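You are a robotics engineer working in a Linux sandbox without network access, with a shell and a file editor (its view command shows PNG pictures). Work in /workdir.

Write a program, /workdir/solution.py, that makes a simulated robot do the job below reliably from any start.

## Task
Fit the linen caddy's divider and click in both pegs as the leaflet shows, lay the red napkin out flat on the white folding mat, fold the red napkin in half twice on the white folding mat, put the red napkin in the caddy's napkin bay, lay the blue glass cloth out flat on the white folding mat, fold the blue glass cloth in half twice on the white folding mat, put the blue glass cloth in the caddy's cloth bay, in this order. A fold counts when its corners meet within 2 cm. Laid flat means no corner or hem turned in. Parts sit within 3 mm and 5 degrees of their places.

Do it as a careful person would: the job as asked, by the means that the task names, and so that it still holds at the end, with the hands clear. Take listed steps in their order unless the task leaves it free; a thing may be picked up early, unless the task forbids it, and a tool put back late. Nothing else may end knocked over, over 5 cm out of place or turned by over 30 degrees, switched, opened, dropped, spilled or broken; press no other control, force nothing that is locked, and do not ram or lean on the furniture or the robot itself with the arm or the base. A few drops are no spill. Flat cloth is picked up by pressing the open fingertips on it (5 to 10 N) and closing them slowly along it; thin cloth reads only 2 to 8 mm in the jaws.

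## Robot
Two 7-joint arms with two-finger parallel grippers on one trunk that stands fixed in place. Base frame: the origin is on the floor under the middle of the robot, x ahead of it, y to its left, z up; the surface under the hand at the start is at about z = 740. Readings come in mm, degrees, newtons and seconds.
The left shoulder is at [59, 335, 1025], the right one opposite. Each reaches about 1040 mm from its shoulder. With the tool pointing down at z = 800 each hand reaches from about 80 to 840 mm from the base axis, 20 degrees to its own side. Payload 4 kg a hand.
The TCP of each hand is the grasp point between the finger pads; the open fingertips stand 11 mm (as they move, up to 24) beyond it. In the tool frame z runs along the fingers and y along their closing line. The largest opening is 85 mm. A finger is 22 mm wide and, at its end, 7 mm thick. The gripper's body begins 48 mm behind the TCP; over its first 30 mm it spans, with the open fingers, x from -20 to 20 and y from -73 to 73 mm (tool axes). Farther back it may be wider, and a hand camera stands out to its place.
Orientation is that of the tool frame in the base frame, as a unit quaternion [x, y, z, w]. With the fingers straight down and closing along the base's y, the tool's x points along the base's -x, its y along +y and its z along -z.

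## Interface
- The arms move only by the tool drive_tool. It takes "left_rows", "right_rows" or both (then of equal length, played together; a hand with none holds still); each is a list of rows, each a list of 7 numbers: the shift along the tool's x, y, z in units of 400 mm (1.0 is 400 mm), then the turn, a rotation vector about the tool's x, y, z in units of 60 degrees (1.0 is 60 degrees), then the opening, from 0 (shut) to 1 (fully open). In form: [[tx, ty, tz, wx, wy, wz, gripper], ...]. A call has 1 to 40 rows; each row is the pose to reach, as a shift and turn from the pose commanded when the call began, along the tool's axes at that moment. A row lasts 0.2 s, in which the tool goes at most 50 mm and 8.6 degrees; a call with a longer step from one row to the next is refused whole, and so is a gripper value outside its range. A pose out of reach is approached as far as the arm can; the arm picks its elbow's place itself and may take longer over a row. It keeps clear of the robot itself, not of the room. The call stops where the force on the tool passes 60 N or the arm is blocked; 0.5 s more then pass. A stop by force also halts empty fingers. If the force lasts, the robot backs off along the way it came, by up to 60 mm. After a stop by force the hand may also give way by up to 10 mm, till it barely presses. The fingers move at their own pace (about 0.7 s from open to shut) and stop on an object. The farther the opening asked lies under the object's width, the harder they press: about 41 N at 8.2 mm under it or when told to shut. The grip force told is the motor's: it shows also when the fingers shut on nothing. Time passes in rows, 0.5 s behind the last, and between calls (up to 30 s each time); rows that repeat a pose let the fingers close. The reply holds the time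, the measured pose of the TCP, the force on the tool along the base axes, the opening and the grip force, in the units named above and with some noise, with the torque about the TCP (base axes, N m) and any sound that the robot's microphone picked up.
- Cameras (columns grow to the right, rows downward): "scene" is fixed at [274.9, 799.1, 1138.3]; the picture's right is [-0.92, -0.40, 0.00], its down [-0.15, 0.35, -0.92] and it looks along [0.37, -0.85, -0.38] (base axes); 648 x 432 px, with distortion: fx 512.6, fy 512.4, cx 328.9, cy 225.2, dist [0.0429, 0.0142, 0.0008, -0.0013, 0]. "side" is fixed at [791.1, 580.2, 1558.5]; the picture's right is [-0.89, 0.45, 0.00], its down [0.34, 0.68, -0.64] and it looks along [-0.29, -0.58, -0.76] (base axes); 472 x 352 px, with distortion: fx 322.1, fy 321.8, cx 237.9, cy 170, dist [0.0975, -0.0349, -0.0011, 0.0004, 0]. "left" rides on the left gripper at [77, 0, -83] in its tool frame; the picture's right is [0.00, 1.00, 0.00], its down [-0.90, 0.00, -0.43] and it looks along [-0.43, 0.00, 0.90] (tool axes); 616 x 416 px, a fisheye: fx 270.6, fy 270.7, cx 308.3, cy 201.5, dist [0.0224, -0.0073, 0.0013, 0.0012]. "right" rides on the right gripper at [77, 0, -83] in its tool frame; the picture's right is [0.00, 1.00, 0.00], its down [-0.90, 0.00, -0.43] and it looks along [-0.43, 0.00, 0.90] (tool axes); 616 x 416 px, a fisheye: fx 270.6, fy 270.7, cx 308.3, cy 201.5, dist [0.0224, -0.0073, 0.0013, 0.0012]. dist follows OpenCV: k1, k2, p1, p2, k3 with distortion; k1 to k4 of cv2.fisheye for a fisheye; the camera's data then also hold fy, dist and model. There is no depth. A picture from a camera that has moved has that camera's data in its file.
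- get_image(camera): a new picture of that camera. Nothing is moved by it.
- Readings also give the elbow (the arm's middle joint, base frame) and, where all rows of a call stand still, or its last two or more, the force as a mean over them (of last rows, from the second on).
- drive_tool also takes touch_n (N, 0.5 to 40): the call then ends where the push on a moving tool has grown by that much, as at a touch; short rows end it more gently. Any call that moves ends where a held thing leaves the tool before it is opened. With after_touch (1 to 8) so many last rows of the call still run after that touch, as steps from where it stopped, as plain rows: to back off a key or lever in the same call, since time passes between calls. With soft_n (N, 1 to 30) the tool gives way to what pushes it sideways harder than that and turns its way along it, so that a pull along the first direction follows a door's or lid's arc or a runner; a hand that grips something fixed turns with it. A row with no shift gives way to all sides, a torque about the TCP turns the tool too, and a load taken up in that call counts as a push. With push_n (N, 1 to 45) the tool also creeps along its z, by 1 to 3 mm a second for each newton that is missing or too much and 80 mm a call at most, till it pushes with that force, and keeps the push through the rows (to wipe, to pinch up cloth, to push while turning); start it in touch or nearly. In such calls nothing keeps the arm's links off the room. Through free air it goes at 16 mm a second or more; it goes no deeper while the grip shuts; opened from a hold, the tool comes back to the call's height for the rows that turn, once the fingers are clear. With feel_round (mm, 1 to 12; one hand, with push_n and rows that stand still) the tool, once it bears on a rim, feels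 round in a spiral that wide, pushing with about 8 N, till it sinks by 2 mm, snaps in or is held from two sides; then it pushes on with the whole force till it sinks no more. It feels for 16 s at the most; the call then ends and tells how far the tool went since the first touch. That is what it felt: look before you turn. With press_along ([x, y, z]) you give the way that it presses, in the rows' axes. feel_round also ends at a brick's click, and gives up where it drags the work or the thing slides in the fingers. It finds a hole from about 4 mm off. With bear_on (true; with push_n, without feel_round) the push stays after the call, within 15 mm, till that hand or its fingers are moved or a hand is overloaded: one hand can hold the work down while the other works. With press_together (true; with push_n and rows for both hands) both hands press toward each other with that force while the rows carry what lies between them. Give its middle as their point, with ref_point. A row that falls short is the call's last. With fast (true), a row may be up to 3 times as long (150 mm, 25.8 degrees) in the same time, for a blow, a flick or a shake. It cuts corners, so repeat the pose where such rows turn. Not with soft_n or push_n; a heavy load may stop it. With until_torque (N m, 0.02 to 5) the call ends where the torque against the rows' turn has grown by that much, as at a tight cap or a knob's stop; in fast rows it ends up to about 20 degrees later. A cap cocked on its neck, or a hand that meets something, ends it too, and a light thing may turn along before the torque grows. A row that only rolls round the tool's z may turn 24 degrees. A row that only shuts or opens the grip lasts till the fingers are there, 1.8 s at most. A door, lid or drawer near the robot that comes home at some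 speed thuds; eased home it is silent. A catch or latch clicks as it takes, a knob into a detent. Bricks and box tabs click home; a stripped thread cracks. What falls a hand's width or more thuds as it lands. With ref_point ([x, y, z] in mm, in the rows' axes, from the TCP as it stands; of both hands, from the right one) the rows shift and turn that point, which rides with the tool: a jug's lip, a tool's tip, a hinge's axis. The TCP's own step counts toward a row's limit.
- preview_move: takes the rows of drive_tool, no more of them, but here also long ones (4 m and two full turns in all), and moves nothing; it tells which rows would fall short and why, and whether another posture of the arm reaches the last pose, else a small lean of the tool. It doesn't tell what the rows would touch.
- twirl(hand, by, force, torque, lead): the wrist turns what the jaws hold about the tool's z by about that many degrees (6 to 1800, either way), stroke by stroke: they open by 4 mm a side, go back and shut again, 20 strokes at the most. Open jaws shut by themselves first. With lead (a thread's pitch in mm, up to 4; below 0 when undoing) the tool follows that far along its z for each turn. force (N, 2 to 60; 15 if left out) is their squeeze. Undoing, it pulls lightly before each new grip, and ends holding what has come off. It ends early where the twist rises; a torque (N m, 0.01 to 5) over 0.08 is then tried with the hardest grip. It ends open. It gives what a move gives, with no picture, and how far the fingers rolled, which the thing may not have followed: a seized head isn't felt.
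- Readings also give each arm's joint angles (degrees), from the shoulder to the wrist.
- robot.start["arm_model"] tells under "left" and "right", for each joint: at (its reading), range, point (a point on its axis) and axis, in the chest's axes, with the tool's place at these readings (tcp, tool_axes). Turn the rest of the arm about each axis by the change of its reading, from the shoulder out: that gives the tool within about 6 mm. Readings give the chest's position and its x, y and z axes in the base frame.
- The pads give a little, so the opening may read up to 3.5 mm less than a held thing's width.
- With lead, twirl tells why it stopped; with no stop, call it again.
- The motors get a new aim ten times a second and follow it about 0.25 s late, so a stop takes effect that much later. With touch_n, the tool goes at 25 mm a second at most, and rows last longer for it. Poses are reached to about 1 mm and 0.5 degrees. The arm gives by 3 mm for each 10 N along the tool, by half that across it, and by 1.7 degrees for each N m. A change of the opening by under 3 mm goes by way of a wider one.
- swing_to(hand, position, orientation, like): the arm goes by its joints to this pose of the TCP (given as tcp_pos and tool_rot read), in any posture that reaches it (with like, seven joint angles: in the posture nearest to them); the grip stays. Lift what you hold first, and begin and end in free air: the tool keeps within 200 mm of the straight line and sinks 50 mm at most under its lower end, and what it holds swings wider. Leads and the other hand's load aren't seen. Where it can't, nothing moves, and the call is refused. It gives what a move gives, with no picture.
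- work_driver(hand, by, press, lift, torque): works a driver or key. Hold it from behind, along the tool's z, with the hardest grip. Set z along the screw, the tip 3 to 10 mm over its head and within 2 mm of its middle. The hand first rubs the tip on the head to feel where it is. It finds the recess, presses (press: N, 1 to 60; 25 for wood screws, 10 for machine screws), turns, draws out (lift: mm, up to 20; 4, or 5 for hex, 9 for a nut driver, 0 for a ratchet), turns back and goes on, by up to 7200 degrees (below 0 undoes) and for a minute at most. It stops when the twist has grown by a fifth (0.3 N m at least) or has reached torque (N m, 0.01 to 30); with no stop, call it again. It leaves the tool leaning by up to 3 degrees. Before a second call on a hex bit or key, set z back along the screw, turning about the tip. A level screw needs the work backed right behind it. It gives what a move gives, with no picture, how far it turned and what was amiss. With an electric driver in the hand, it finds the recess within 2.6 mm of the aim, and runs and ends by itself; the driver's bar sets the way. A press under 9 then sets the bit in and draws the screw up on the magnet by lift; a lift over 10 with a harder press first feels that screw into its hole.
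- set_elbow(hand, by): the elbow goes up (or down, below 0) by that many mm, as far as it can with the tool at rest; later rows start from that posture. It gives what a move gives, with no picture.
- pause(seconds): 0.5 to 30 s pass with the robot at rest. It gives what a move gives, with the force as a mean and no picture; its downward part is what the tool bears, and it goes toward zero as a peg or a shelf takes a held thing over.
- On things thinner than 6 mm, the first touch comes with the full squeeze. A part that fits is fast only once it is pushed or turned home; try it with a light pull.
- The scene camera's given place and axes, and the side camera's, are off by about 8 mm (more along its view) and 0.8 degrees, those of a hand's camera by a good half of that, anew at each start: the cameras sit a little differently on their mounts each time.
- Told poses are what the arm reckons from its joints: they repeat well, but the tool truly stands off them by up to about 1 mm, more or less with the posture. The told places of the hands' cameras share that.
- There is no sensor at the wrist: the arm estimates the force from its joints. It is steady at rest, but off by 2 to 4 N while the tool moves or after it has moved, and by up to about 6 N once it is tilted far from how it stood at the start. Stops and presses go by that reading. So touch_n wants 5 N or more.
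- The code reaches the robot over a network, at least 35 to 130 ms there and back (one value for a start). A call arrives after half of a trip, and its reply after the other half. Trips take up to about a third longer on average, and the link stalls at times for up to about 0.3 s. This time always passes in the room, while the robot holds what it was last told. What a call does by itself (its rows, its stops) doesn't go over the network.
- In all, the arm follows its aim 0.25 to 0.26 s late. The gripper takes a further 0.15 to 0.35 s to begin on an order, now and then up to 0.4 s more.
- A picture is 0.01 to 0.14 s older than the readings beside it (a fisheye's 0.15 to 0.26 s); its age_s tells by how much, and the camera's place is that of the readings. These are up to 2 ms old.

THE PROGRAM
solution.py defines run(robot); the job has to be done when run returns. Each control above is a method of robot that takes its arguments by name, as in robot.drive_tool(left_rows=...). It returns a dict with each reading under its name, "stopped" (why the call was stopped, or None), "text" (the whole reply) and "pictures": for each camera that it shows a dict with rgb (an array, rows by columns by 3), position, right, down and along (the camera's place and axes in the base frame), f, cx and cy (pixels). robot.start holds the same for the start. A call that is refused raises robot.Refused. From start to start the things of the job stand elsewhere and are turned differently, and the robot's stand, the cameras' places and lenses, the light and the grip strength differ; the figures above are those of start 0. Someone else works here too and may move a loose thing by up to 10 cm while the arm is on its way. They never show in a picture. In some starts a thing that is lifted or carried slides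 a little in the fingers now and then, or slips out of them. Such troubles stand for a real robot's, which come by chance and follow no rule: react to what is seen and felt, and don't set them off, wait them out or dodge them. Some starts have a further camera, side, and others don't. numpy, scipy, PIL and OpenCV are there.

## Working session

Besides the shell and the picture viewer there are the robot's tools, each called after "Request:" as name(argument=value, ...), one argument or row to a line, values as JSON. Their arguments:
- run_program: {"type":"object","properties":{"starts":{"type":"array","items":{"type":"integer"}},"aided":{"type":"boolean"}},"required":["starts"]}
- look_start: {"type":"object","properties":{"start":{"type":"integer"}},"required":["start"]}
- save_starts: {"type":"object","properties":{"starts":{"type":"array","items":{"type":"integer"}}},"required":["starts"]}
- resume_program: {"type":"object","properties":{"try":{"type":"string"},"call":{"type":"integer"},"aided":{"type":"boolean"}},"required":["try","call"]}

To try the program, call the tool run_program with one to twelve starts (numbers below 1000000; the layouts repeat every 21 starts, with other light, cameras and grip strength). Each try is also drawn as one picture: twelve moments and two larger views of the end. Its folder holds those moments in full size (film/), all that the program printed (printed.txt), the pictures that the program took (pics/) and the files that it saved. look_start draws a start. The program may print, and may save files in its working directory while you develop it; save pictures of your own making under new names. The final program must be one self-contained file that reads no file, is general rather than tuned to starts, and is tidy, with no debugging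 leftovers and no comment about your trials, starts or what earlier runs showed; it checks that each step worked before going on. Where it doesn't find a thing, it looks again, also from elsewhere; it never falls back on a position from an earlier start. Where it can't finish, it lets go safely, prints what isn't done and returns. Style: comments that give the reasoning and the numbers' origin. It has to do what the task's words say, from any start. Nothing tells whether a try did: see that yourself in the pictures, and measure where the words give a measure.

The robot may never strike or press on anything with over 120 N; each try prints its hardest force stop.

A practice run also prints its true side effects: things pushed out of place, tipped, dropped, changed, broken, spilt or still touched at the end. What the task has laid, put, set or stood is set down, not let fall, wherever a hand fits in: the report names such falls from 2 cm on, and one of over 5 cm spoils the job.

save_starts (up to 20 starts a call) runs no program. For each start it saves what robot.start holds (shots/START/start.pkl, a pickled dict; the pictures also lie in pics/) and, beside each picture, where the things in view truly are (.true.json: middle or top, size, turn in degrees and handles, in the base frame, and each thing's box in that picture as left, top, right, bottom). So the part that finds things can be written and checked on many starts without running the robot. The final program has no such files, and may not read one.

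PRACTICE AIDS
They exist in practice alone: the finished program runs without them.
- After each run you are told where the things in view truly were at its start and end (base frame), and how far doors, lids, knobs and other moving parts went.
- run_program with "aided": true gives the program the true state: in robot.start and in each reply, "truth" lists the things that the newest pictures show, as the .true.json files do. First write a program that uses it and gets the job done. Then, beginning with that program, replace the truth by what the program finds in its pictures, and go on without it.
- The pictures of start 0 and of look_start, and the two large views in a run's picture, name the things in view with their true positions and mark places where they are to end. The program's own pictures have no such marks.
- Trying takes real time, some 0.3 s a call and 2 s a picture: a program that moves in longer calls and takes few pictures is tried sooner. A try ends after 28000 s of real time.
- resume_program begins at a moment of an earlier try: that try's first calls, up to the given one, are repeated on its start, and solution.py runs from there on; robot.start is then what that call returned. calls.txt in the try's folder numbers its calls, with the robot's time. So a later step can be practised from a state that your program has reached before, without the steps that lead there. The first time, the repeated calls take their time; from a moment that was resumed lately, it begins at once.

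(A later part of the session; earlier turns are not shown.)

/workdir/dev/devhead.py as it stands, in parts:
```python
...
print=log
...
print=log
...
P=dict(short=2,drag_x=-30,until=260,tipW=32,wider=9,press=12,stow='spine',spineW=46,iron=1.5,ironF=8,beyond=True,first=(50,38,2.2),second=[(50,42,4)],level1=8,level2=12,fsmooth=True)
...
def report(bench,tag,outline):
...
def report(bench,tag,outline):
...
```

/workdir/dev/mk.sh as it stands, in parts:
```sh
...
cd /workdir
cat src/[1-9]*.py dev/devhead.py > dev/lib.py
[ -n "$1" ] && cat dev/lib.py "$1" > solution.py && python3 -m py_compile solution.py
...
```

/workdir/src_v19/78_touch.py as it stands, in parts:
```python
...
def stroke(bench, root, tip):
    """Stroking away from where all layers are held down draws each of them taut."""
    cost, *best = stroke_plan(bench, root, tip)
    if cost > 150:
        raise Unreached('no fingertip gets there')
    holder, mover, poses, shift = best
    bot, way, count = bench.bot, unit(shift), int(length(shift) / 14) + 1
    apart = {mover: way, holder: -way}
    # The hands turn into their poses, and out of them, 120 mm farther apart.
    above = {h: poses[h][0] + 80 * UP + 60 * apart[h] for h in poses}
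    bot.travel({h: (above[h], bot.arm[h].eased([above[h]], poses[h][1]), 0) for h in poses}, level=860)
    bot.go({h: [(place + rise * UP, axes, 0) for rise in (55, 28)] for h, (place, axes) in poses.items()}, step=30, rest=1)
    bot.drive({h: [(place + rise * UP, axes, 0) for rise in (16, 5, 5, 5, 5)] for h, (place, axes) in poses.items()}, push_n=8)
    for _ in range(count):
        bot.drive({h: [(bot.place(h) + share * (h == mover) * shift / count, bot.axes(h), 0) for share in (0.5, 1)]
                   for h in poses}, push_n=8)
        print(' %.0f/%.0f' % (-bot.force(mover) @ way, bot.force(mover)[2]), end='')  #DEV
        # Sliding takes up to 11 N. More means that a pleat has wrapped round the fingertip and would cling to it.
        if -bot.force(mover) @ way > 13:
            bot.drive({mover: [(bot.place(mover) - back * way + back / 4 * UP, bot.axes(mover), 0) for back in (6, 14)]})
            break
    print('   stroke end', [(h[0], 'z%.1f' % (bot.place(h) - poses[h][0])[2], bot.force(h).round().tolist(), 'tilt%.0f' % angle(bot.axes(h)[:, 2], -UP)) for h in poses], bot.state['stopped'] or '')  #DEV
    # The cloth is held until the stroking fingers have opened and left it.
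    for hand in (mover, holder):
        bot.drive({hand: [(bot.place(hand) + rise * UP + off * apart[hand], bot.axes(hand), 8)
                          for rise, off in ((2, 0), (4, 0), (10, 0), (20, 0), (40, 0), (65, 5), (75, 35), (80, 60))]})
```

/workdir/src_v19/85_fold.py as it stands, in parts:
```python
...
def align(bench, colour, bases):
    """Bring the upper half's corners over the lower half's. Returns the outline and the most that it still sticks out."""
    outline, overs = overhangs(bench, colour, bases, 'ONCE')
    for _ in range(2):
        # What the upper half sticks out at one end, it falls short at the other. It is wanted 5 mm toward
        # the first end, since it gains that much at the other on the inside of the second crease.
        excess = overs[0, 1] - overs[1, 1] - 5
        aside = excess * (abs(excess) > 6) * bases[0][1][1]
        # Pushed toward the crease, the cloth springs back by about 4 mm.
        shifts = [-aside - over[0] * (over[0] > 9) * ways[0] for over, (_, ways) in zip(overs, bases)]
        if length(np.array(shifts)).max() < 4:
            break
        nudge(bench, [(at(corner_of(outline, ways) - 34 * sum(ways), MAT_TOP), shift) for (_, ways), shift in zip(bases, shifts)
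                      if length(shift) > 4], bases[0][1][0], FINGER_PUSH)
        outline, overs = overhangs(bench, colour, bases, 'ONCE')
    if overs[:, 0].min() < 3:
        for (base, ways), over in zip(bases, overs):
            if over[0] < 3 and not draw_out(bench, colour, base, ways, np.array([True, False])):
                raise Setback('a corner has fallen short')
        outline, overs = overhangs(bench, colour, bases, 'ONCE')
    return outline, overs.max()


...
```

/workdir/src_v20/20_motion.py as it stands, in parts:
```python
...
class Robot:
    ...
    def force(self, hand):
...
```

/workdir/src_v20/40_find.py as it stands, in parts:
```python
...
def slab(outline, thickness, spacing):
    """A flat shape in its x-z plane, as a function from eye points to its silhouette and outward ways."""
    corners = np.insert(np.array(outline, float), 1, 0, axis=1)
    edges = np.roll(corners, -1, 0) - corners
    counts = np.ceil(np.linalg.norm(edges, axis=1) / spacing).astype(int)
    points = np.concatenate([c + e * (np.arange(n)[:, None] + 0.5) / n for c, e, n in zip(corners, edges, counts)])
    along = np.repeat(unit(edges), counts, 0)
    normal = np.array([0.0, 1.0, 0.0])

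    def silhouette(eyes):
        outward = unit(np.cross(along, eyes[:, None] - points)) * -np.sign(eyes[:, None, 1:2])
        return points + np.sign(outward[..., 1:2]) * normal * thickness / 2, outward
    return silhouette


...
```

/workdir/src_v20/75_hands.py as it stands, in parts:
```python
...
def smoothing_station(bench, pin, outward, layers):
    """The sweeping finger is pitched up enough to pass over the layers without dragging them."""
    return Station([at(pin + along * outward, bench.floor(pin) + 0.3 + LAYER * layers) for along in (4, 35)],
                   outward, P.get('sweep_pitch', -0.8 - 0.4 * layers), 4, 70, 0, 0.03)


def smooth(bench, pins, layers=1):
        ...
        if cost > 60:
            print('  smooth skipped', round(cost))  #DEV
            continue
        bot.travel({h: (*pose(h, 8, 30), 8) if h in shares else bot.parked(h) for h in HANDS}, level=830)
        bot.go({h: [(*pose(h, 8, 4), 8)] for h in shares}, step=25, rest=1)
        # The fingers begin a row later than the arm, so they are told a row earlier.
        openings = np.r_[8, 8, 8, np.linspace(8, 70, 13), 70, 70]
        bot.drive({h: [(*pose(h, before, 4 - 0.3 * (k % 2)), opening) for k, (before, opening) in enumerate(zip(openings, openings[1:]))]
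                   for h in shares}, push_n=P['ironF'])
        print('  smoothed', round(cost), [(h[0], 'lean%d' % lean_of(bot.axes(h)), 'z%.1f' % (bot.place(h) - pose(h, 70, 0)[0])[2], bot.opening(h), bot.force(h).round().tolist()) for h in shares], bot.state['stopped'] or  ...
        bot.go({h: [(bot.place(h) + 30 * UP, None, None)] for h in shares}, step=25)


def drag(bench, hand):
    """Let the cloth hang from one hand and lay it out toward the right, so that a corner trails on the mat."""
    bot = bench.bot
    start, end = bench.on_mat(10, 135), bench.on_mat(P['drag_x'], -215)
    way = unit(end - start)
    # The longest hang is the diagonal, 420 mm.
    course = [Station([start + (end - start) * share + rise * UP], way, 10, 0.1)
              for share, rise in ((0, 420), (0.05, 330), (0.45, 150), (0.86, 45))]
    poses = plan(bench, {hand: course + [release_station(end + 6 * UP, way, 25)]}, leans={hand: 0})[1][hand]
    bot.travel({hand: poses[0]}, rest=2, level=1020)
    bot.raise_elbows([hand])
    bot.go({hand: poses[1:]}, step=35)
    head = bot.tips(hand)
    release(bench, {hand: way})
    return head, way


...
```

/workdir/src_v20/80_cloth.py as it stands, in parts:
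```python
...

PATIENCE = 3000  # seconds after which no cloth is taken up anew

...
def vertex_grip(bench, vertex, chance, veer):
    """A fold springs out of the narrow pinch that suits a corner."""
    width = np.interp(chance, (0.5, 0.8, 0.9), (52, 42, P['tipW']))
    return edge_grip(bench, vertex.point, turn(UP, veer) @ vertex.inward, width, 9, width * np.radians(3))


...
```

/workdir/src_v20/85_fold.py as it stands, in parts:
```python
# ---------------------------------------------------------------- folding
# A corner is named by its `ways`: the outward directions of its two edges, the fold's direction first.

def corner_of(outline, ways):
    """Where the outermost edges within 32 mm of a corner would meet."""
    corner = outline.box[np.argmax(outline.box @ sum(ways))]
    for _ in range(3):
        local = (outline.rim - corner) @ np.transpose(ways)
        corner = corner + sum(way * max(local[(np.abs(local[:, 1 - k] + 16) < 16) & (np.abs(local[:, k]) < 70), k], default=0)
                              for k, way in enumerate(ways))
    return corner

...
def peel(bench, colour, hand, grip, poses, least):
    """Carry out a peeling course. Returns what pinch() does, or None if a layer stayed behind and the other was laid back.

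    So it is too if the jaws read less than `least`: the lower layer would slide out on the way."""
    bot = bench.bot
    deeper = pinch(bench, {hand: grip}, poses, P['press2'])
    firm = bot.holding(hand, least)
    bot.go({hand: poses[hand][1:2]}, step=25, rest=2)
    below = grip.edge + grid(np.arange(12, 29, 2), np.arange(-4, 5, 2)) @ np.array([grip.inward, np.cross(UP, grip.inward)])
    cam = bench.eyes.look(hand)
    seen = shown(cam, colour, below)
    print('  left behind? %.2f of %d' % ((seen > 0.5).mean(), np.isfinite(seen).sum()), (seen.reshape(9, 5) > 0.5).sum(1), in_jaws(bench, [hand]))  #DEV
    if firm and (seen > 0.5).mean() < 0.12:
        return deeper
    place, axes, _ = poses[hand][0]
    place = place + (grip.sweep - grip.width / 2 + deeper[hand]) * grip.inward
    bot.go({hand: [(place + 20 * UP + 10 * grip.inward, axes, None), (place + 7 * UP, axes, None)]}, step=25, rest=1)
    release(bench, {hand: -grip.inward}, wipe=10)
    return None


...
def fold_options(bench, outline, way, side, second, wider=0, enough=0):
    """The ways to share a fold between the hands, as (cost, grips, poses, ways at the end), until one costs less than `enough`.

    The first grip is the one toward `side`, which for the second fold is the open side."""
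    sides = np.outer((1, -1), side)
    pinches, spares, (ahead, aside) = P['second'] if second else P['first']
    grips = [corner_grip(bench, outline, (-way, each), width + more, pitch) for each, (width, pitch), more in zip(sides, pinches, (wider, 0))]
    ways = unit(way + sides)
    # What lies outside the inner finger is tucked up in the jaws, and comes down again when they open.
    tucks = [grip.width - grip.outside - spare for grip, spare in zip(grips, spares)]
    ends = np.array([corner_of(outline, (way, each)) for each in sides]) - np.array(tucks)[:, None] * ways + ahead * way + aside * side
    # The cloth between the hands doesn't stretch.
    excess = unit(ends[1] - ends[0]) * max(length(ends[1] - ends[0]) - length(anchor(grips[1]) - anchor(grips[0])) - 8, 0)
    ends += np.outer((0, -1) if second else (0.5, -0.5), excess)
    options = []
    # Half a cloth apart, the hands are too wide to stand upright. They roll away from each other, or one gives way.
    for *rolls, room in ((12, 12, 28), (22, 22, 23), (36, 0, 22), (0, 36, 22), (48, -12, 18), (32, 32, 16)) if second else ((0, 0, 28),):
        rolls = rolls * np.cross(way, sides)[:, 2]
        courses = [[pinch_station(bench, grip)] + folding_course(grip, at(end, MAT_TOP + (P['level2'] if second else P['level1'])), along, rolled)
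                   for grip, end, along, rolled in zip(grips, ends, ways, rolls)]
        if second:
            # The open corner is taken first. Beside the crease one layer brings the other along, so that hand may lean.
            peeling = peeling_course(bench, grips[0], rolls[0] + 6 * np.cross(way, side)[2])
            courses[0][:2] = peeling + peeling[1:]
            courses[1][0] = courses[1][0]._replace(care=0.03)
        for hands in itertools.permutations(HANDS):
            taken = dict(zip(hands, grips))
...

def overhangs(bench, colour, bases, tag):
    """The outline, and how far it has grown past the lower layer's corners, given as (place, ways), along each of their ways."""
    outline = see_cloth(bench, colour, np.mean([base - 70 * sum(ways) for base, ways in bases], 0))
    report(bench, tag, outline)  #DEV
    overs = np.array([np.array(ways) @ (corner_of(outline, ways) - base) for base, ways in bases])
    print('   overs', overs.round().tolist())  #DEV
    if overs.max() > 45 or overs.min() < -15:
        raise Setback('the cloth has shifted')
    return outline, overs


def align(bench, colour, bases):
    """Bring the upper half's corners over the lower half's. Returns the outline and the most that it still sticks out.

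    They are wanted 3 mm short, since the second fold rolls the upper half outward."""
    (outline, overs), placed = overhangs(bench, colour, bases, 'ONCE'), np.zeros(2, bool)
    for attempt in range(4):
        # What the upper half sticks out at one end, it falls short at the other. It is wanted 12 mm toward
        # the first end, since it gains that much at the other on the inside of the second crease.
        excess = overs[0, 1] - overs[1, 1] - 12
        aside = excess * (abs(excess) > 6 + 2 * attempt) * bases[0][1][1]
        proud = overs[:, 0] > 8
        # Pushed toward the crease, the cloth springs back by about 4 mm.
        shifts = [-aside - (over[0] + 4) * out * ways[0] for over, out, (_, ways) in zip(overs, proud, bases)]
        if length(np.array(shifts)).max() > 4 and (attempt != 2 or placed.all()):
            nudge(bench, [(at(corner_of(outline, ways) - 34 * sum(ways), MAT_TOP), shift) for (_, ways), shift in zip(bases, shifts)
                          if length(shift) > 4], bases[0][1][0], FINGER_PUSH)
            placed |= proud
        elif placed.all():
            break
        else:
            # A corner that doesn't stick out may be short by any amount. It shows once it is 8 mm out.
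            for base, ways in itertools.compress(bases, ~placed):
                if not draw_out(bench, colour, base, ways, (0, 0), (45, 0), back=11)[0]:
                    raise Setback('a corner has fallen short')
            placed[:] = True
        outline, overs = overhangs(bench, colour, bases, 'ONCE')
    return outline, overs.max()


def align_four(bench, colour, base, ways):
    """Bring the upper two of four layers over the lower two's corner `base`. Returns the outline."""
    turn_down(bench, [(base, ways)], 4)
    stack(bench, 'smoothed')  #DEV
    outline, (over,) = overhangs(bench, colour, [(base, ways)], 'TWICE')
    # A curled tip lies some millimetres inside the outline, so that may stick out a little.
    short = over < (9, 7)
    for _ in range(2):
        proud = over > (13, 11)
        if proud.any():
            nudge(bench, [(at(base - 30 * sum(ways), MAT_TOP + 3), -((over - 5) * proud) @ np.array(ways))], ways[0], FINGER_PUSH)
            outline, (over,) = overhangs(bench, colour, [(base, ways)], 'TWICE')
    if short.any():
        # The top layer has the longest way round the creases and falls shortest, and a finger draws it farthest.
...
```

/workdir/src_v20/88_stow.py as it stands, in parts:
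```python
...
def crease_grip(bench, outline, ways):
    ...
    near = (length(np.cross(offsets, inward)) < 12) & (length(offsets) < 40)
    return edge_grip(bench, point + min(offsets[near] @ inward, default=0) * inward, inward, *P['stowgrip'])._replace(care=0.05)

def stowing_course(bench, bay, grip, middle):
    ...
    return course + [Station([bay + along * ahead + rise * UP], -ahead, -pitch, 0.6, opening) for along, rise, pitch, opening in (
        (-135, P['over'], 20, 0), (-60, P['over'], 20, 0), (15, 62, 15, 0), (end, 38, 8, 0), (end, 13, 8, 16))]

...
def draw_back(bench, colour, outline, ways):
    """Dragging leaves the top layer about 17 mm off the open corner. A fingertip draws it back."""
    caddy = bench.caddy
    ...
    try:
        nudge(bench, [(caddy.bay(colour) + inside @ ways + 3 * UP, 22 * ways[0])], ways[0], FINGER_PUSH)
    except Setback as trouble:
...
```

```bash
cd /workdir; cat src/10_geometry.py | head -30; grep -n "#DEV" src/[1-7]* | cut -c1-170
```

```text
import collections
import itertools

import numpy as np
import cv2
from scipy import ndimage, optimize
from scipy.spatial.transform import Rotation

HANDS = ('left', 'right')
SIDE = {'left': 1, 'right': -1}
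UP = np.array([0.0, 0.0, 1.0])


# ---------------------------------------------------------------- geometry

def unit(v):
    v = np.asarray(v, float)
    return v / (np.linalg.norm(v, axis=-1, keepdims=True) + 1e-12)


def heading(degrees):
    """Level unit vector; 0 is straight ahead, 90 is the robot's left."""
    return np.array([np.cos(np.radians(degrees)), np.sin(np.radians(degrees)), 0.0])


def bearing(v):
    return float(np.degrees(np.arctan2(v[1], v[0])))


def wrap(degrees, period=360.0):
src/20_motion.py:193:                t0 = self.state['time_s']  #DEV
src/20_motion.py:195:                print('   elbow', hand, round(sunk[hand]), 'dt %.1f' % (self.state['time_s'] - t0), np.round(self.state[hand + '_joint angles']).asty
src/20_motion.py:217:        if 'every row is in reach' not in reply['text']: print('  PREVIEW', reply['text'][:260].replace('\n', ' | '))  #DEV
src/20_motion.py:227:        if reply['short']: print('SHORT', [(k, v) for k, v in reply.items() if 'out of reach' in k], {h[0]: np.round(reply[h + '_joint angles']).asty
src/20_motion.py:282:                print('  (left the tool, going on)')  #DEV
src/20_motion.py:329:            print('travel:', trouble)  #DEV
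src/20_motion.py:385:            print('swing refused', e)  #DEV
src/30_eyes.py:147:        print('mount', hand, self.error[hand].round(2))  #DEV
src/40_find.py:86:    print('mat', pose.round(1), round(score, 2))  #DEV
src/40_find.py:154:    print('sockets', round(score, 2), red.round(1), blue.round(1), len(pairs))  #DEV
src/40_find.py:176:    print('divider', pose.round(1), round(score, 2), len(seeds))  #DEV
src/40_find.py:186:    print('  peg', colour, [(f[0][:5].round().tolist(), round(f[1], 2)) for f in fits])  #DEV
src/50_bench.py:28:        print('empty', bot.empty)  #DEV
src/50_bench.py:72:                caddy_probe(self)  #DEV
src/70_outline.py:87:        for p in MASKS: x = np.where(length((points - p)[..., :2]) < 22, 999, x)  #DEV
src/70_outline.py:97:            sketch(bench, colour, cam, outline, target)  #DEV
src/75_hands.py:126:    joints(bench, 'hover')  #DEV
src/75_hands.py:158:        first = dict(widths)  #DEV
src/75_hands.py:174:        print('  pinched', [(h[0], 'W%d' % first[h], 'lean%d' % lean_of(bot.axes(h)), bot.opening(h)) for h in grips], in_jaws(bench, grips))  #DEV
src/75_hands.py:227:            print('  smooth skipped', round(cost))  #DEV
src/75_hands.py:235:        print('  smoothed', round(cost), [(h[0], 'lean%d' % lean_of(bot.axes(h)), 'z%.1f' % (bot.place(h) - pose(h, 70, 0)[0])[2], bot.opening(h), bot
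src/75_hands.py:272:        print('  put_down:', trouble)  #DEV
src/78_touch.py:19:    print('   share', [round(c) for c, _ in singles])  #DEV
src/78_touch.py:62:        before = own_or_none(bench)  #DEV
src/78_touch.py:66:        print('   nudge end', [(h[0], 'z%.1f' % (bot.place(h) - poses[h][0])[2], bot.force(h).round().tolist()) for h in turn])  #DEV
src/78_touch.py:68:        moved(bench, before, [shifts[k][1] for k, _ in turn.values()])  #DEV
src/79_parts.py:44:    print('pressed %.1f' % excess)  #DEV
src/79_parts.py:105:            print('divider close', pose.round(1), round(score, 2))  #DEV
src/79_parts.py:126:    print('divider', hand, 'lean', lean, 'pitch', pitch, 'merit %.0f' % merit(hand, lean, pitch))  #DEV
src/79_parts.py:135:    print('hover', found.round(1), round(score, 2))  #DEV
src/79_parts.py:160:    print('lying: giver', giver, 'room %.0f' % room, 'tilt %.0f' % angle(axes[:, 2], -UP))  #DEV
src/79_parts.py:173:    print('across', bot.opening(giver), (bot.place(giver) - pose[:3]).round(1))  #DEV
src/79_parts.py:180:    print('   taker lean', lean)  #DEV
src/79_parts.py:183:    print('handover', bot.opening(taker), bot.force(taker))  #DEV
src/79_parts.py:200:    dev_drop(bench, hand, 'divider')  #DEV
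src/79_parts.py:204:    print('slot shift', seen and bench.caddy.local(seen.middle))  #DEV
src/79_parts.py:217:    print('divider end', end, 'down to', (bot.place(hand) - seat).round(1), bot.state[hand + '_wrist_torque'])  #DEV
src/79_parts.py:221:        print('divider felt to', (bot.place(hand) - seat).round(1), bot.state['stopped'])  #DEV
src/79_parts.py:234:    print('seated?', (pose - seat).round(1), round(score, 2))  #DEV
src/79_parts.py:246:            probe(bench, 'divider', 'found')  #DEV
src/79_parts.py:250:                probe(bench, 'divider', 'done')  #DEV
src/79_parts.py:315:    print('  hover', (found - pose).round(1), round(score, 2))  #DEV
src/79_parts.py:333:        dev_drop(bench, hand, colour)  #DEV
src/79_parts.py:336:        print('  socket shift', shift)  #DEV
src/79_parts.py:344:        probe(bench, colour, 'above')  #DEV
src/79_parts.py:347:        print('peg', (bot.place(hand) - socket - offset).round(1), reply.get('heard'), reply['stopped'])  #DEV
src/79_parts.py:365:        print('rocked', bot.snaps - snaps)  #DEV
src/79_parts.py:382:            print('PEG', colour, pose.round(1)); probe(bench, colour, 'found')  #DEV
src/79_parts.py:385:            print('  direct', hand, 'room %.0f' % room, 'lean %.0f to %.0f' % (lean_of(first[1]), lean_of(last[1])))  #DEV
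src/79_parts.py:391:                    probe(bench, colour, 'done')  #DEV
src/79_parts.py:398:            print('  relay', hand, 'room %.0f' % room, 'lean %.0f to %.0f' % (lean_of(first[1]), lean_of(last[1])))  #DEV
```

```bash
cd /workdir; for d in $(ls -d */083* 2>/dev/null || ls -d 083*); do echo == $d; grep -E "STACK|stack" $d/log.txt | grep -E "smoothed|drawn|gripped|down|free" | tail -5 | cut -c1-150; done 2>&1 | head -80; ls -d */ | head -20
```

```text
== runs/083_start4053
== runs/083_start4075
== runs/083_start4098
== runs/083_start4120
== runs/083_start4142
== runs/083_start4166
== runs/083_start4189
== runs/083_start4211
== runs/083_start4234
== runs/083_start4256
== runs/083_start4279
== runs/083_start4301
__pycache__/
dev/
pics/
runs/
shots/
src/
src_v1/
src_v10/
src_v11/
src_v12/
src_v13/
src_v14/
src_v15/
src_v16/
src_v17/
src_v18/
src_v19/
src_v2/
src_v20/
src_v3/
```

```bash
cd /workdir; for d in runs/083*; do echo == $d; grep -E "L4|L3" $d/log.txt | grep -vE "draw [lr]" | tail -6 | cut -c1-170; done 2>&1 | head -90; grep -n "def stack" -A14 dev/devhead.py
```

```text
== runs/083_start4053
== runs/083_start4075
== runs/083_start4098
== runs/083_start4120
== runs/083_start4142
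== runs/083_start4166
== runs/083_start4189
== runs/083_start4211
== runs/083_start4234
== runs/083_start4256
== runs/083_start4279
== runs/083_start4301
208:def stack(bench, tag):
209-    t=cloth_truth(bench)
210-    if not t or 'pairs' not in _L: return
211-    T=np.array(t['own_corners']); Z=(T[:,2]-742).astype(int); out='   %s t%.0f'%(tag,bench.bot.state['time_s'])
212-    if 'stack' not in _L:
213-        for h,(a,b,side) in sorted(_L['pairs'].items()): d=T[a]-T[b]; out+=' %s(ahead %.0f in %.0f z %d/%d)'%(h[0],d@_L['first'],-d@side,Z[a],Z[b])
214-    else:
215-        S=_L['stack']; ax=np.array([_L['second'],_L['first']])
216-        out+=' SPREAD 3d %.0f L2-4 %s z %s'%(length(T[:,None]-T).max(),((T[S[1:]]-T[S[0]])@ax.T).round().astype(int).tolist(),Z[S].tolist())
217-    print(out)
218-def close_up(bench,point,tag):
219-    if 'truth' not in bench.bot.state: return
220-    h='left' if point[1]>bench.mat[1]+50 else 'right'
221-    try:
222-        bench.alone(h); cam=bench.eyes.view(h,at(point,744),150)
```

```bash
cd /workdir; for d in runs/083*; do echo == $d; grep -E "SPREAD" $d/log.txt | grep -vE "draw [lr]" | tail -7 | cut -c1-170; done 2>&1 | head -100
```

```text
== runs/083_start4053
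TWICE t=578 sides [156, 135, 142, 140] SPREAD xy 18 3d 21 L2-4 [[-4, -2], [-6, -1], [-12, -13]] z [1, 12, 13, 12] top 33
   drawn t592 SPREAD 3d 13 L2-4 [[0, 3], [-1, 6], [-4, 1]] z [1, 9, 12, 13]
TWICE t=597 sides [153, 137, 146, 139] SPREAD xy 6 3d 13 L2-4 [[0, 3], [-1, 6], [-4, 1]] z [1, 9, 12, 13] top 26
   gripped t620 SPREAD 3d 11 L2-4 [[6, 0], [5, 3], [-2, 1]] z [1, 7, 10, 12]
   down t630 SPREAD 3d 14 L2-4 [[6, -6], [8, -2], [-5, 1]] z [3, 10, 13, 16]
   free t633 SPREAD 3d 16 L2-4 [[6, -6], [8, -2], [-6, 1]] z [3, 10, 14, 17]
STOWED t=642 sides [135, 152, 139, 154] SPREAD xy 15 3d 16 L2-4 [[6, -6], [3, -8], [-1, 6]] z [3, 10, 14, 17] top 37 in bay [-67. -78.] [82. 84.]
== runs/083_start4075
TWICE t=613 sides [157, 146, 141, 147] SPREAD xy 31 3d 31 L2-4 [[-16, 0], [-2, -7], [-31, -2]] z [1, 2, 2, 6] top 29
   drawn t628 SPREAD 3d 31 L2-4 [[-15, 1], [1, -6], [-26, 8]] z [1, 1, 1, 5]
TWICE t=633 sides [160, 158, 145, 144] SPREAD xy 30 3d 31 L2-4 [[-15, 1], [1, -6], [-26, 8]] z [1, 1, 1, 5] top 32
   gripped t664 SPREAD 3d 31 L2-4 [[-11, 0], [3, -7], [-24, 7]] z [1, 2, 1, 5]
   down t672 SPREAD 3d 42 L2-4 [[-18, -2], [-11, -12], [-37, 19]] z [3, 4, 5, 3]
   free t675 SPREAD 3d 43 L2-4 [[-18, -2], [-11, -12], [-38, 19]] z [3, 4, 5, 3]
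STOWED t=688 sides [151, 176, 162, 147] SPREAD xy 43 3d 43 L2-4 [[1, 18], [11, 12], [-21, 37]] z [3, 4, 5, 3] top 30 in bay [-82. -90.] [98. 94.]
== runs/083_start4098
   smoothed t519 SPREAD 3d 24 L2-4 [[-7, 4], [-1, -4], [-18, -14]] z [1, 4, 9, 8]
TWICE t=526 sides [141, 145, 143, 167] SPREAD xy 23 3d 24 L2-4 [[-7, 4], [-1, -4], [-18, -14]] z [1, 4, 9, 8] top 24
   drawn t540 SPREAD 3d 18 L2-4 [[-5, 8], [5, 5], [-12, -1]] z [1, 3, 7, 8]
TWICE t=546 sides [162, 144, 151, 135] SPREAD xy 18 3d 18 L2-4 [[-5, 8], [5, 5], [-12, -1]] z [1, 3, 7, 8] top 24
   gripped t573 SPREAD 3d 24 L2-4 [[0, 6], [11, 3], [-12, -1]] z [1, 3, 6, 9]
   down t583 SPREAD 3d 26 L2-4 [[-6, 2], [2, -4], [-24, -6]] z [3, 5, 13, 8]
   free t586 SPREAD 3d 27 L2-4 [[-6, 2], [2, -4], [-25, -6]] z [3, 6, 13, 8]
== runs/083_start4120
TWICE t=501 sides [152, 149, 143, 151] SPREAD xy 25 3d 31 L2-4 [[-5, -9], [1, -15], [-18, -17]] z [1, 2, 10, 19] top 23
   drawn t517 SPREAD 3d 27 L2-4 [[-1, -1], [11, 0], [-12, 0]] z [1, 2, 5, 19]
TWICE t=523 sides [161, 155, 148, 146] SPREAD xy 23 3d 27 L2-4 [[-1, -1], [11, 0], [-12, 0]] z [1, 2, 5, 19] top 23
   gripped t554 SPREAD 3d 24 L2-4 [[2, -2], [15, 2], [-5, 2]] z [1, 1, 5, 18]
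   down t561 SPREAD 3d 34 L2-4 [[-11, -4], [-13, 0], [-30, -2]] z [3, 4, 12, 19]
   free t564 SPREAD 3d 34 L2-4 [[-11, -4], [-13, 0], [-30, -2]] z [3, 4, 12, 20]
STOWED t=576 sides [159, 162, 147, 147] SPREAD xy 30 3d 34 L2-4 [[3, 11], [-1, 13], [0, 30]] z [3, 4, 12, 20] top 27 in bay [-82. -80.] [77. 79.]
== runs/083_start4142
TWICE t=665 sides [161, 144, 143, 149] SPREAD xy 39 3d 39 L2-4 [[7, -12], [2, -11], [-8, -38]] z [9, 2, 3, 7] top 27
   drawn t681 SPREAD 3d 21 L2-4 [[10, -8], [4, 3], [1, -17]] z [3, 1, 1, 8]
TWICE t=687 sides [163, 140, 152, 149] SPREAD xy 20 3d 21 L2-4 [[10, -8], [4, 3], [1, -17]] z [3, 1, 1, 8] top 27
   gripped t712 SPREAD 3d 22 L2-4 [[12, -7], [6, 4], [3, -17]] z [3, 1, 1, 8]
   down t722 SPREAD 3d 19 L2-4 [[7, -9], [-1, -8], [-10, -14]] z [11, 7, 8, 16]
   free t726 SPREAD 3d 19 L2-4 [[7, -9], [-1, -8], [-10, -13]] z [11, 7, 8, 16]
STOWED t=735 sides [151, 162, 136, 149] SPREAD xy 17 3d 19 L2-4 [[10, -6], [8, 2], [12, 11]] z [11, 7, 8, 16] top 33 in bay [-79. -83.] [85. 85.]
== runs/083_start4166
TWICE t=456 sides [144, 144, 146, 151] SPREAD xy 17 3d 20 L2-4 [[-4, 0], [-9, -14], [-1, 0]] z [6, 5, 5, 16] top 21
   drawn t468 SPREAD 3d 25 L2-4 [[-4, -1], [-6, -13], [4, 7]] z [6, 5, 5, 16]
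TWICE t=474 sides [147, 150, 147, 149] SPREAD xy 22 3d 25 L2-4 [[-4, -1], [-6, -13], [4, 7]] z [6, 5, 5, 16] top 20
   gripped t501 SPREAD 3d 26 L2-4 [[-3, -1], [-5, -12], [6, 9]] z [4, 4, 4, 15]
   down t512 SPREAD 3d 31 L2-4 [[-2, 0], [5, -25], [3, -10]] z [63, 64, 54, 81]
   free t514 SPREAD 3d 30 L2-4 [[-2, 0], [5, -25], [2, -13]] z [65, 65, 55, 82]
STOWED t=526 sides [140, 197, 139, 126] SPREAD xy 26 3d 30 L2-4 [[1, 2], [19, -17], [10, -8]] z [65, 65, 55, 82] top 82 in bay [-137.  -68.] [13. 95.]
== runs/083_start4189
== runs/083_start4211
TWICE t=638 sides [149, 153, 143, 148] SPREAD xy 19 3d 24 L2-4 [[-7, -8], [-10, -9], [-19, -2]] z [1, 10, 9, 16] top 21
   drawn t650 SPREAD 3d 21 L2-4 [[-5, -6], [-4, -2], [-15, 9]] z [1, 7, 8, 12]
TWICE t=656 sides [151, 162, 144, 148] SPREAD xy 18 3d 21 L2-4 [[-5, -6], [-4, -2], [-15, 9]] z [1, 7, 8, 12] top 22
   gripped t677 SPREAD 3d 22 L2-4 [[-2, -8], [-1, -5], [-16, 7]] z [1, 8, 10, 14]
   down t684 SPREAD 3d 33 L2-4 [[-9, -11], [-14, -14], [-30, 0]] z [3, 12, 11, 16]
   free t688 SPREAD 3d 34 L2-4 [[-9, -11], [-14, -14], [-31, 0]] z [3, 12, 11, 16]
STOWED t=699 sides [149, 159, 160, 152] SPREAD xy 31 3d 34 L2-4 [[11, 10], [13, 15], [-1, 31]] z [3, 12, 11, 16] top 23 in bay [-79. -83.] [80. 77.]
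== runs/083_start4234
== runs/083_start4256
TWICE t=668 sides [147, 150, 146, 163] SPREAD xy 23 3d 28 L2-4 [[-4, 3], [-12, 3], [-18, -14]] z [1, 3, 9, 18] top 29
   drawn t685 SPREAD 3d 20 L2-4 [[-2, 4], [-2, 12], [-7, 0]] z [1, 1, 6, 20]
TWICE t=690 sides [145, 147, 147, 158] SPREAD xy 13 3d 20 L2-4 [[-2, 4], [-2, 12], [-7, 0]] z [1, 1, 6, 20] top 27
   gripped t714 SPREAD 3d 21 L2-4 [[-1, 4], [1, 12], [-7, -1]] z [1, 1, 5, 20]
   down t722 SPREAD 3d 32 L2-4 [[-14, 6], [-16, 10], [-28, 1]] z [3, 4, 10, 19]
   free t724 SPREAD 3d 33 L2-4 [[-14, 6], [-16, 10], [-29, 1]] z [3, 4, 10, 19]
STOWED t=734 sides [164, 156, 151, 149] SPREAD xy 29 3d 33 L2-4 [[-6, 14], [-10, 16], [-2, 29]] z [3, 4, 10, 19] top 30 in bay [-82. -83.] [81. 81.]
== runs/083_start4279
TWICE t=571 sides [157, 143, 152, 132] SPREAD xy 20 3d 20 L2-4 [[-5, 2], [10, -11], [-3, -6]] z [4, 10, 7, 11] top 25
   drawn t585 SPREAD 3d 18 L2-4 [[-5, 11], [10, 2], [3, 14]] z [3, 9, 6, 11]
TWICE t=590 sides [144, 153, 141, 150] SPREAD xy 17 3d 18 L2-4 [[-5, 11], [10, 2], [3, 14]] z [3, 9, 6, 11] top 23
   gripped t621 SPREAD 3d 19 L2-4 [[-5, 10], [11, 1], [-2, 14]] z [3, 9, 6, 11]
   down t632 SPREAD 3d 25 L2-4 [[-14, 2], [1, -6], [-18, 9]] z [4, 12, 10, 12]
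   free t635 SPREAD 3d 25 L2-4 [[-14, 2], [1, -6], [-18, 9]] z [4, 12, 10, 12]
STOWED t=644 sides [142, 157, 152, 161] SPREAD xy 25 3d 25 L2-4 [[3, 14], [-6, -1], [10, 18]] z [4, 12, 10, 12] top 26 in bay [-70. -83.] [84. 81.]
== runs/083_start4301
TWICE t=553 sides [151, 153, 145, 144] SPREAD xy 27 3d 33 L2-4 [[3, -18], [0, -17], [-13, -24]] z [1, 6, 11, 20] top 28
   drawn t570 SPREAD 3d 24 L2-4 [[4, -18], [4, -12], [-11, -4]] z [1, 6, 9, 19]
TWICE t=575 sides [156, 157, 145, 146] SPREAD xy 21 3d 24 L2-4 [[4, -18], [4, -12], [-11, -4]] z [1, 6, 9, 19] top 24
   gripped t598 SPREAD 3d 26 L2-4 [[9, -19], [9, -13], [-7, -5]] z [1, 5, 10, 20]
   down t605 SPREAD 3d 34 L2-4 [[-1, -19], [-8, -17], [-28, -9]] z [3, 9, 12, 21]
   free t608 SPREAD 3d 34 L2-4 [[-1, -19], [-8, -17], [-28, -9]] z [3, 9, 12, 21]
STOWED t=615 sides [148, 160, 158, 153] SPREAD xy 29 3d 34 L2-4 [[19, 2], [17, 9], [7, 28]] z [3, 9, 12, 21] top 22 in bay [-83. -82.] [74. 78.]
```

```bash
cd /workdir; cat > dev/edit85.py <<'EOF'
import re
def sub(f,a,b,n=1):
    s=open('src/'+f).read(); assert s.count(a)>=1,(f,a); open('src/'+f,'w').write(s.replace(a,b))
sub('75_hands.py',"P.get('sweep_pitch', -0.8 - 0.4 * layers)","-3")
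sub('75_hands.py',"push_n=P['ironF']","push_n=8")
sub('75_hands.py',"P['drag_x']","-30")
sub('80_cloth.py',"P['tipW']","32")
sub('85_fold.py',"poses, P['press2'])","poses, 12)")
sub('85_fold.py',"    pinches, spares, (ahead, aside) = P['second'] if second else P['first']\n","    pinches, spares, (ahead, aside), level = SECOND_FOLD if second else FIRST_FOLD\n")
sub('85_fold.py',"(P['level2'] if second else P['level1'])","level")
sub('85_fold.py',"""the fold's direction first.

""","""the fold's direction first.

# For each fold: the two pinches as (opening in mm, pitch in degrees), wide enough to get a fingertip's length of
# every layer; how much of each tuck stays in the cloth; the shift of the aim (along the fold, to its side), which
# allows for the fingers stroking the cloth on as they let go; and the height of the release over the lower half.
FIRST_FOLD = ((40, 3.2), (40, 3.2)), (6, 6), (-10, 7), 5
SECOND_FOLD = ((50, 4.5), (40, 3)), (4, 1), (-11, -4), 8


""")
sub('85_fold.py',"It is wanted 12 mm toward","It is wanted 5 mm toward")
sub('85_fold.py',"overs[1, 1] - 12","overs[1, 1] - 5")
sub('85_fold.py',"def overhangs(bench, colour, bases, tag):","def overhangs(bench, colour, bases):")
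sub('85_fold.py',"report(bench, tag, outline)","report(bench, 'ONCE' if len(bases) == 2 else 'TWICE', outline)")
sub('85_fold.py',", 'ONCE')",")")
sub('85_fold.py',", 'TWICE')",")")
sub('88_stow.py',"*P['stowgrip']","46, 7, 5")
sub('88_stow.py',"P['over']","80")
sub('88_stow.py',"22 * ways[0]","18 * ways[0]")
sub('88_stow.py',"about 17 mm off the open corner. A fingertip draws it back.","about 14 mm off the open corner. A fingertip, which slips a little, draws it back.")
EOF
python3 dev/edit85.py; grep -n "P\[\|P\.get" src/*; grep -n "^P *=\|^P\.update" dev/devhead.py | cut -c1-200
cat > dev/head.txt <<'EOF'
"""Fit the linen caddy's divider and pegs, then lay out, fold and stow the napkin and the glass cloth.

Units are mm, degrees, newtons and seconds, in the robot's base frame.

Everything is measured with the hands' cameras, whose mounts are first calibrated on the white mat.
Rigid things are found by fitting their known shapes to the pictures, a cloth by its outline on the
plane it lies on. Each move is planned on the arms' joint model and then checked by sight, by the
jaws' opening or by force. A step that has not worked raises Setback, and is looked at anew and done again.
"""
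EOF
cat > dev/final.py <<'EOF'
import glob,re,ast,builtins,symtable,sys
txt=open('dev/head.txt').read()+''.join(open(f).read() for f in sorted(glob.glob('src/[1-9]*.py')))
txt=''.join(l for l in txt.splitlines(True) if '#DEV' not in l)
if len(sys.argv)>1: txt=re.sub(r'PATIENCE = \d+','PATIENCE = '+sys.argv[1],txt)
open('dev/final_out.py','w').write(txt)
tree=ast.parse(txt); top=symtable.symtable(txt,'f','exec')
defined={s.get_name() for s in top.get_symbols() if s.is_assigned() or s.is_imported() or s.is_namespace()}|set(dir(builtins))
used=set()
def walk(t,path):
    for s in t.get_symbols():
        if s.is_global() and s.is_referenced():
            used.add(s.get_name())
            if s.get_name() not in defined: print('UNDEFINED',path,s.get_name())
    if t.get_type()=='function':
        def freeuse(t,n): return any((n in [x.get_name() for x in c.get_symbols() if x.is_free()]) for c in t.get_children())
        for s in t.get_symbols():
            n=s.get_name()
            if s.is_local() and not s.is_referenced() and not freeuse(t,n) and n not in('_','self','.0'): print('unused','param' if s.is_parameter() else 'local',path,n)
    for c in t.get_children(): walk(c,path+'.'+c.get_name())
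walk(top,'')
used|={s.get_name() for s in top.get_symbols() if s.is_referenced()}
print('unused globals',sorted(defined-used-set(dir(builtins))))
attrs={n.attr for n in ast.walk(tree) if isinstance(n,ast.Attribute) and isinstance(n.ctx,ast.Load)}
for c in tree.body:
    if isinstance(c,ast.ClassDef):
        for f in c.body:
            if isinstance(f,ast.FunctionDef) and f.name not in attrs and not f.name.startswith('__'): print('unused method',c.name,f.name)
print('stored never read',{n.attr for n in ast.walk(tree) if isinstance(n,ast.Attribute) and isinstance(n.ctx,ast.Store)}-attrs)
print(len(txt.splitlines()),'lines')
EOF
python3 dev/final.py 1500
```

```text
106:P=dict(short=2,drag_x=-30,until=260,tipW=32,wider=9,press=12,stow='spine',spineW=46,iron=1.5,ironF=8,beyond=True,first=(50,38,2.2),second=[(50,42,4)],level1=8,level2=12,fsmooth=True)
140:P.update(short=2,first=(20,40,2.2),second=[(20,41,3.6),(22,42,3.6)],level1=5,level2=9,stow='hem',stowW=42,stowalong=22,stowdrop=4.5)
184:P.update(nudgeF=5)
186:P.update(first=(20,40,10,2.2),second=[(22,41,7,3.3),(18,42,8,3.6)],stand1=23,stand2=17,level1=6,level2=9,press=12,press2=15,trial=1,peels=1,closed=1,until=330)
187:P.update(cap=500)
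225:P.update(first=((32,32),(17,17),4),second=((32,40),(16,30),0),give=8,pitch=20,level1=5,level2=8,prefer=30,aligns=2,closeups=True,press2=12)
226:P.update(first=((32,32),(17,17),(3,3)),second=((32,40),(17,30),(-4,0)),aligns=3,drawF=5,stowW=38,closeups=False)
239:P.update(first=(((40, 3.2), (40, 3.2)), (6, 6), (-10, 2)), second=(((50, 4.5), (40, 3)), (4, 1), (-11, -4)), stop=6, mid=0.46, stowgrip=(50,7,5), sweep_pitch=-3)
240:P.update(stop=22, margin=28, cornergrip=(46, 5), stowsnap=False)
243:P.update(veer=8)
244:P.update(margin=45, first=(((40, 3.2), (40, 3.2)), (6, 6), (-10, 7)))
245:P.update(margin=35)
246:P.update(over=80, stowgrip=(46,7,5))
247:P.update(first=(((40, 3.2), (40, 3.2)), (6, 6), (-10, 14)))
unused param .ArmModel.balls opening
unused param .ArmModel.eased ahead
unused local .Robot.__init__ chest
unused local .Robot.rows place
unused local .Robot.between lean0
unused local .Robot.between lean1
unused local .Robot.go index
unused local .Robot.go k
unused local .Robot.travel route
unused local .Robot.travel.room k
unused local .Robot.swing e
unused local .free_pixels side
unused local .free_pixels ends
unused local .free_pixels inner
unused local .free_pixels outer
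unused local .free_pixels z
unused local .Caddy.obstacles corners
unused param .find_caddy half
unused local .find_caddy cam
unused local .find_caddy score
unused local .find_divider ring
unused local .find_divider turns
unused param .fit_peg colour
unused param .fit_peg point
unused param .fit_peg floor
unused param .find_peg floor
unused local .find_peg.crowded around
unused local .Bench.survey yaw
unused local .Bench.survey lean
unused local .Outline.__init__ run
unused local .see_cloth.on_table y
unused param .plan facings
unused local .facing_away middle
unused local .hover middle
unused local .hover aside
unused local .hover above
unused param .pinch poses
unused local .pinch sweeps
unused local .pinch shares
unused local .pinch place
unused local .pinch axes
unused local .pinch width
unused param .release wipe
unused local .release starts
unused local .release room
unused param .smoothing_station bench
unused param .smoothing_station pin
unused param .smoothing_station layers
unused param .smooth layers
unused local .smooth pose
unused local .smooth openings
unused local .put_down shift
unused local .put_down trouble
unused local .share_out.best.genexpr closing
unused local .nudge count
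unused local .set_down opening
unused param .from_two_sides.yaws hand
unused local .take_standing found
unused local .insert_peg reply
unused local .lifting_course middle
unused local .lifting_course swing
unused local .spread ahead
unused local .spread aside
unused local .spread beyond
unused local .spread splay
unused local .lay_flat outward
unused param .corner_grip bench
unused param .corner_grip width
unused param .corner_grip pitch
unused local .corner_grip tip
unused local .folding_course start
unused local .folding_course swing
unused param .halved outline
unused local .halved side
unused local .halved ring
unused param .fold_options outline
unused local .fold_options level
unused local .align aside
unused globals ['lean_of', 'on_level', 'run']
unused method TopView sample
stored never read {'cam'}
2512 lines
```

```bash
cd /workdir; python3 - <<'EOF'
s=open('dev/final.py').read()
a=s.index("    if t.get_type()=='function':"); b=s.index("    for c in t.get_children(): walk")
s=s[:a]+s[b:]+'''
loads={n.id for n in ast.walk(tree) if isinstance(n,ast.Name) and isinstance(n.ctx,ast.Load)}
print('really unused globals',sorted(defined-loads-set(dir(builtins))))
for f in ast.walk(tree):
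    if isinstance(f,ast.FunctionDef):
        L={n.id for n in ast.walk(f) if isinstance(n,ast.Name) and isinstance(n.ctx,ast.Load)}
        S={n.id for n in ast.walk(f) if isinstance(n,ast.Name) and isinstance(n.ctx,ast.Store)}|{n.arg for n in ast.walk(f) if isinstance(n,ast.arg)}|{n.name for n in ast.walk(f) if isinstance(n,ast.ExceptHandler) and n.name}
        if S-L-{'_','self'}: print('unused in',f.name,f.lineno,S-L-{'_','self'})
for f in tree.body:
    if isinstance(f,(ast.FunctionDef,ast.ClassDef)):
        L={n.id for n in ast.walk(f) if isinstance(n,ast.Name) and isinstance(n.ctx,ast.Load)}
        S={n.id for n in ast.walk(f) if isinstance(n,ast.Name) and isinstance(n.ctx,ast.Store)}|{n.arg for n in ast.walk(f) if isinstance(n,ast.arg)}|{n.name for n in ast.walk(f) if isinstance(n,(ast.ExceptHandler,ast.FunctionDef)) and n.name}
        if L-S-defined: print('UNDEF in',f.name,L-S-defined)
'''
open('dev/final.py','w').write(s)
EOF
python3 dev/final.py 1500; grep -n "lean_of\|on_level\|\.sample\|def sample\|\.cam\b" dev/final_out.py; grep -n "lean_of\|on_level\|\.sample" dev/devhead.py | head -5
```

```text
unused globals ['lean_of', 'on_level', 'run']
unused method TopView sample
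stored never read {'cam'}
2512 lines
really unused globals ['lean_of', 'on_level']
unused in find_caddy 818 {'score'}
unused in put_down 1332 {'trouble'}
unused in take_standing 1526 {'found'}
unused in insert_peg 1725 {'reply'}
unused in swing 500 {'e'}
unused in on_table 1062 {'y'}
124:def on_level(cam, pixels, z):
551:        self.cam, self.scale, self.z = cam, scale, z
564:    def sample(self, values, points):
1178:def lean_of(axes):
```

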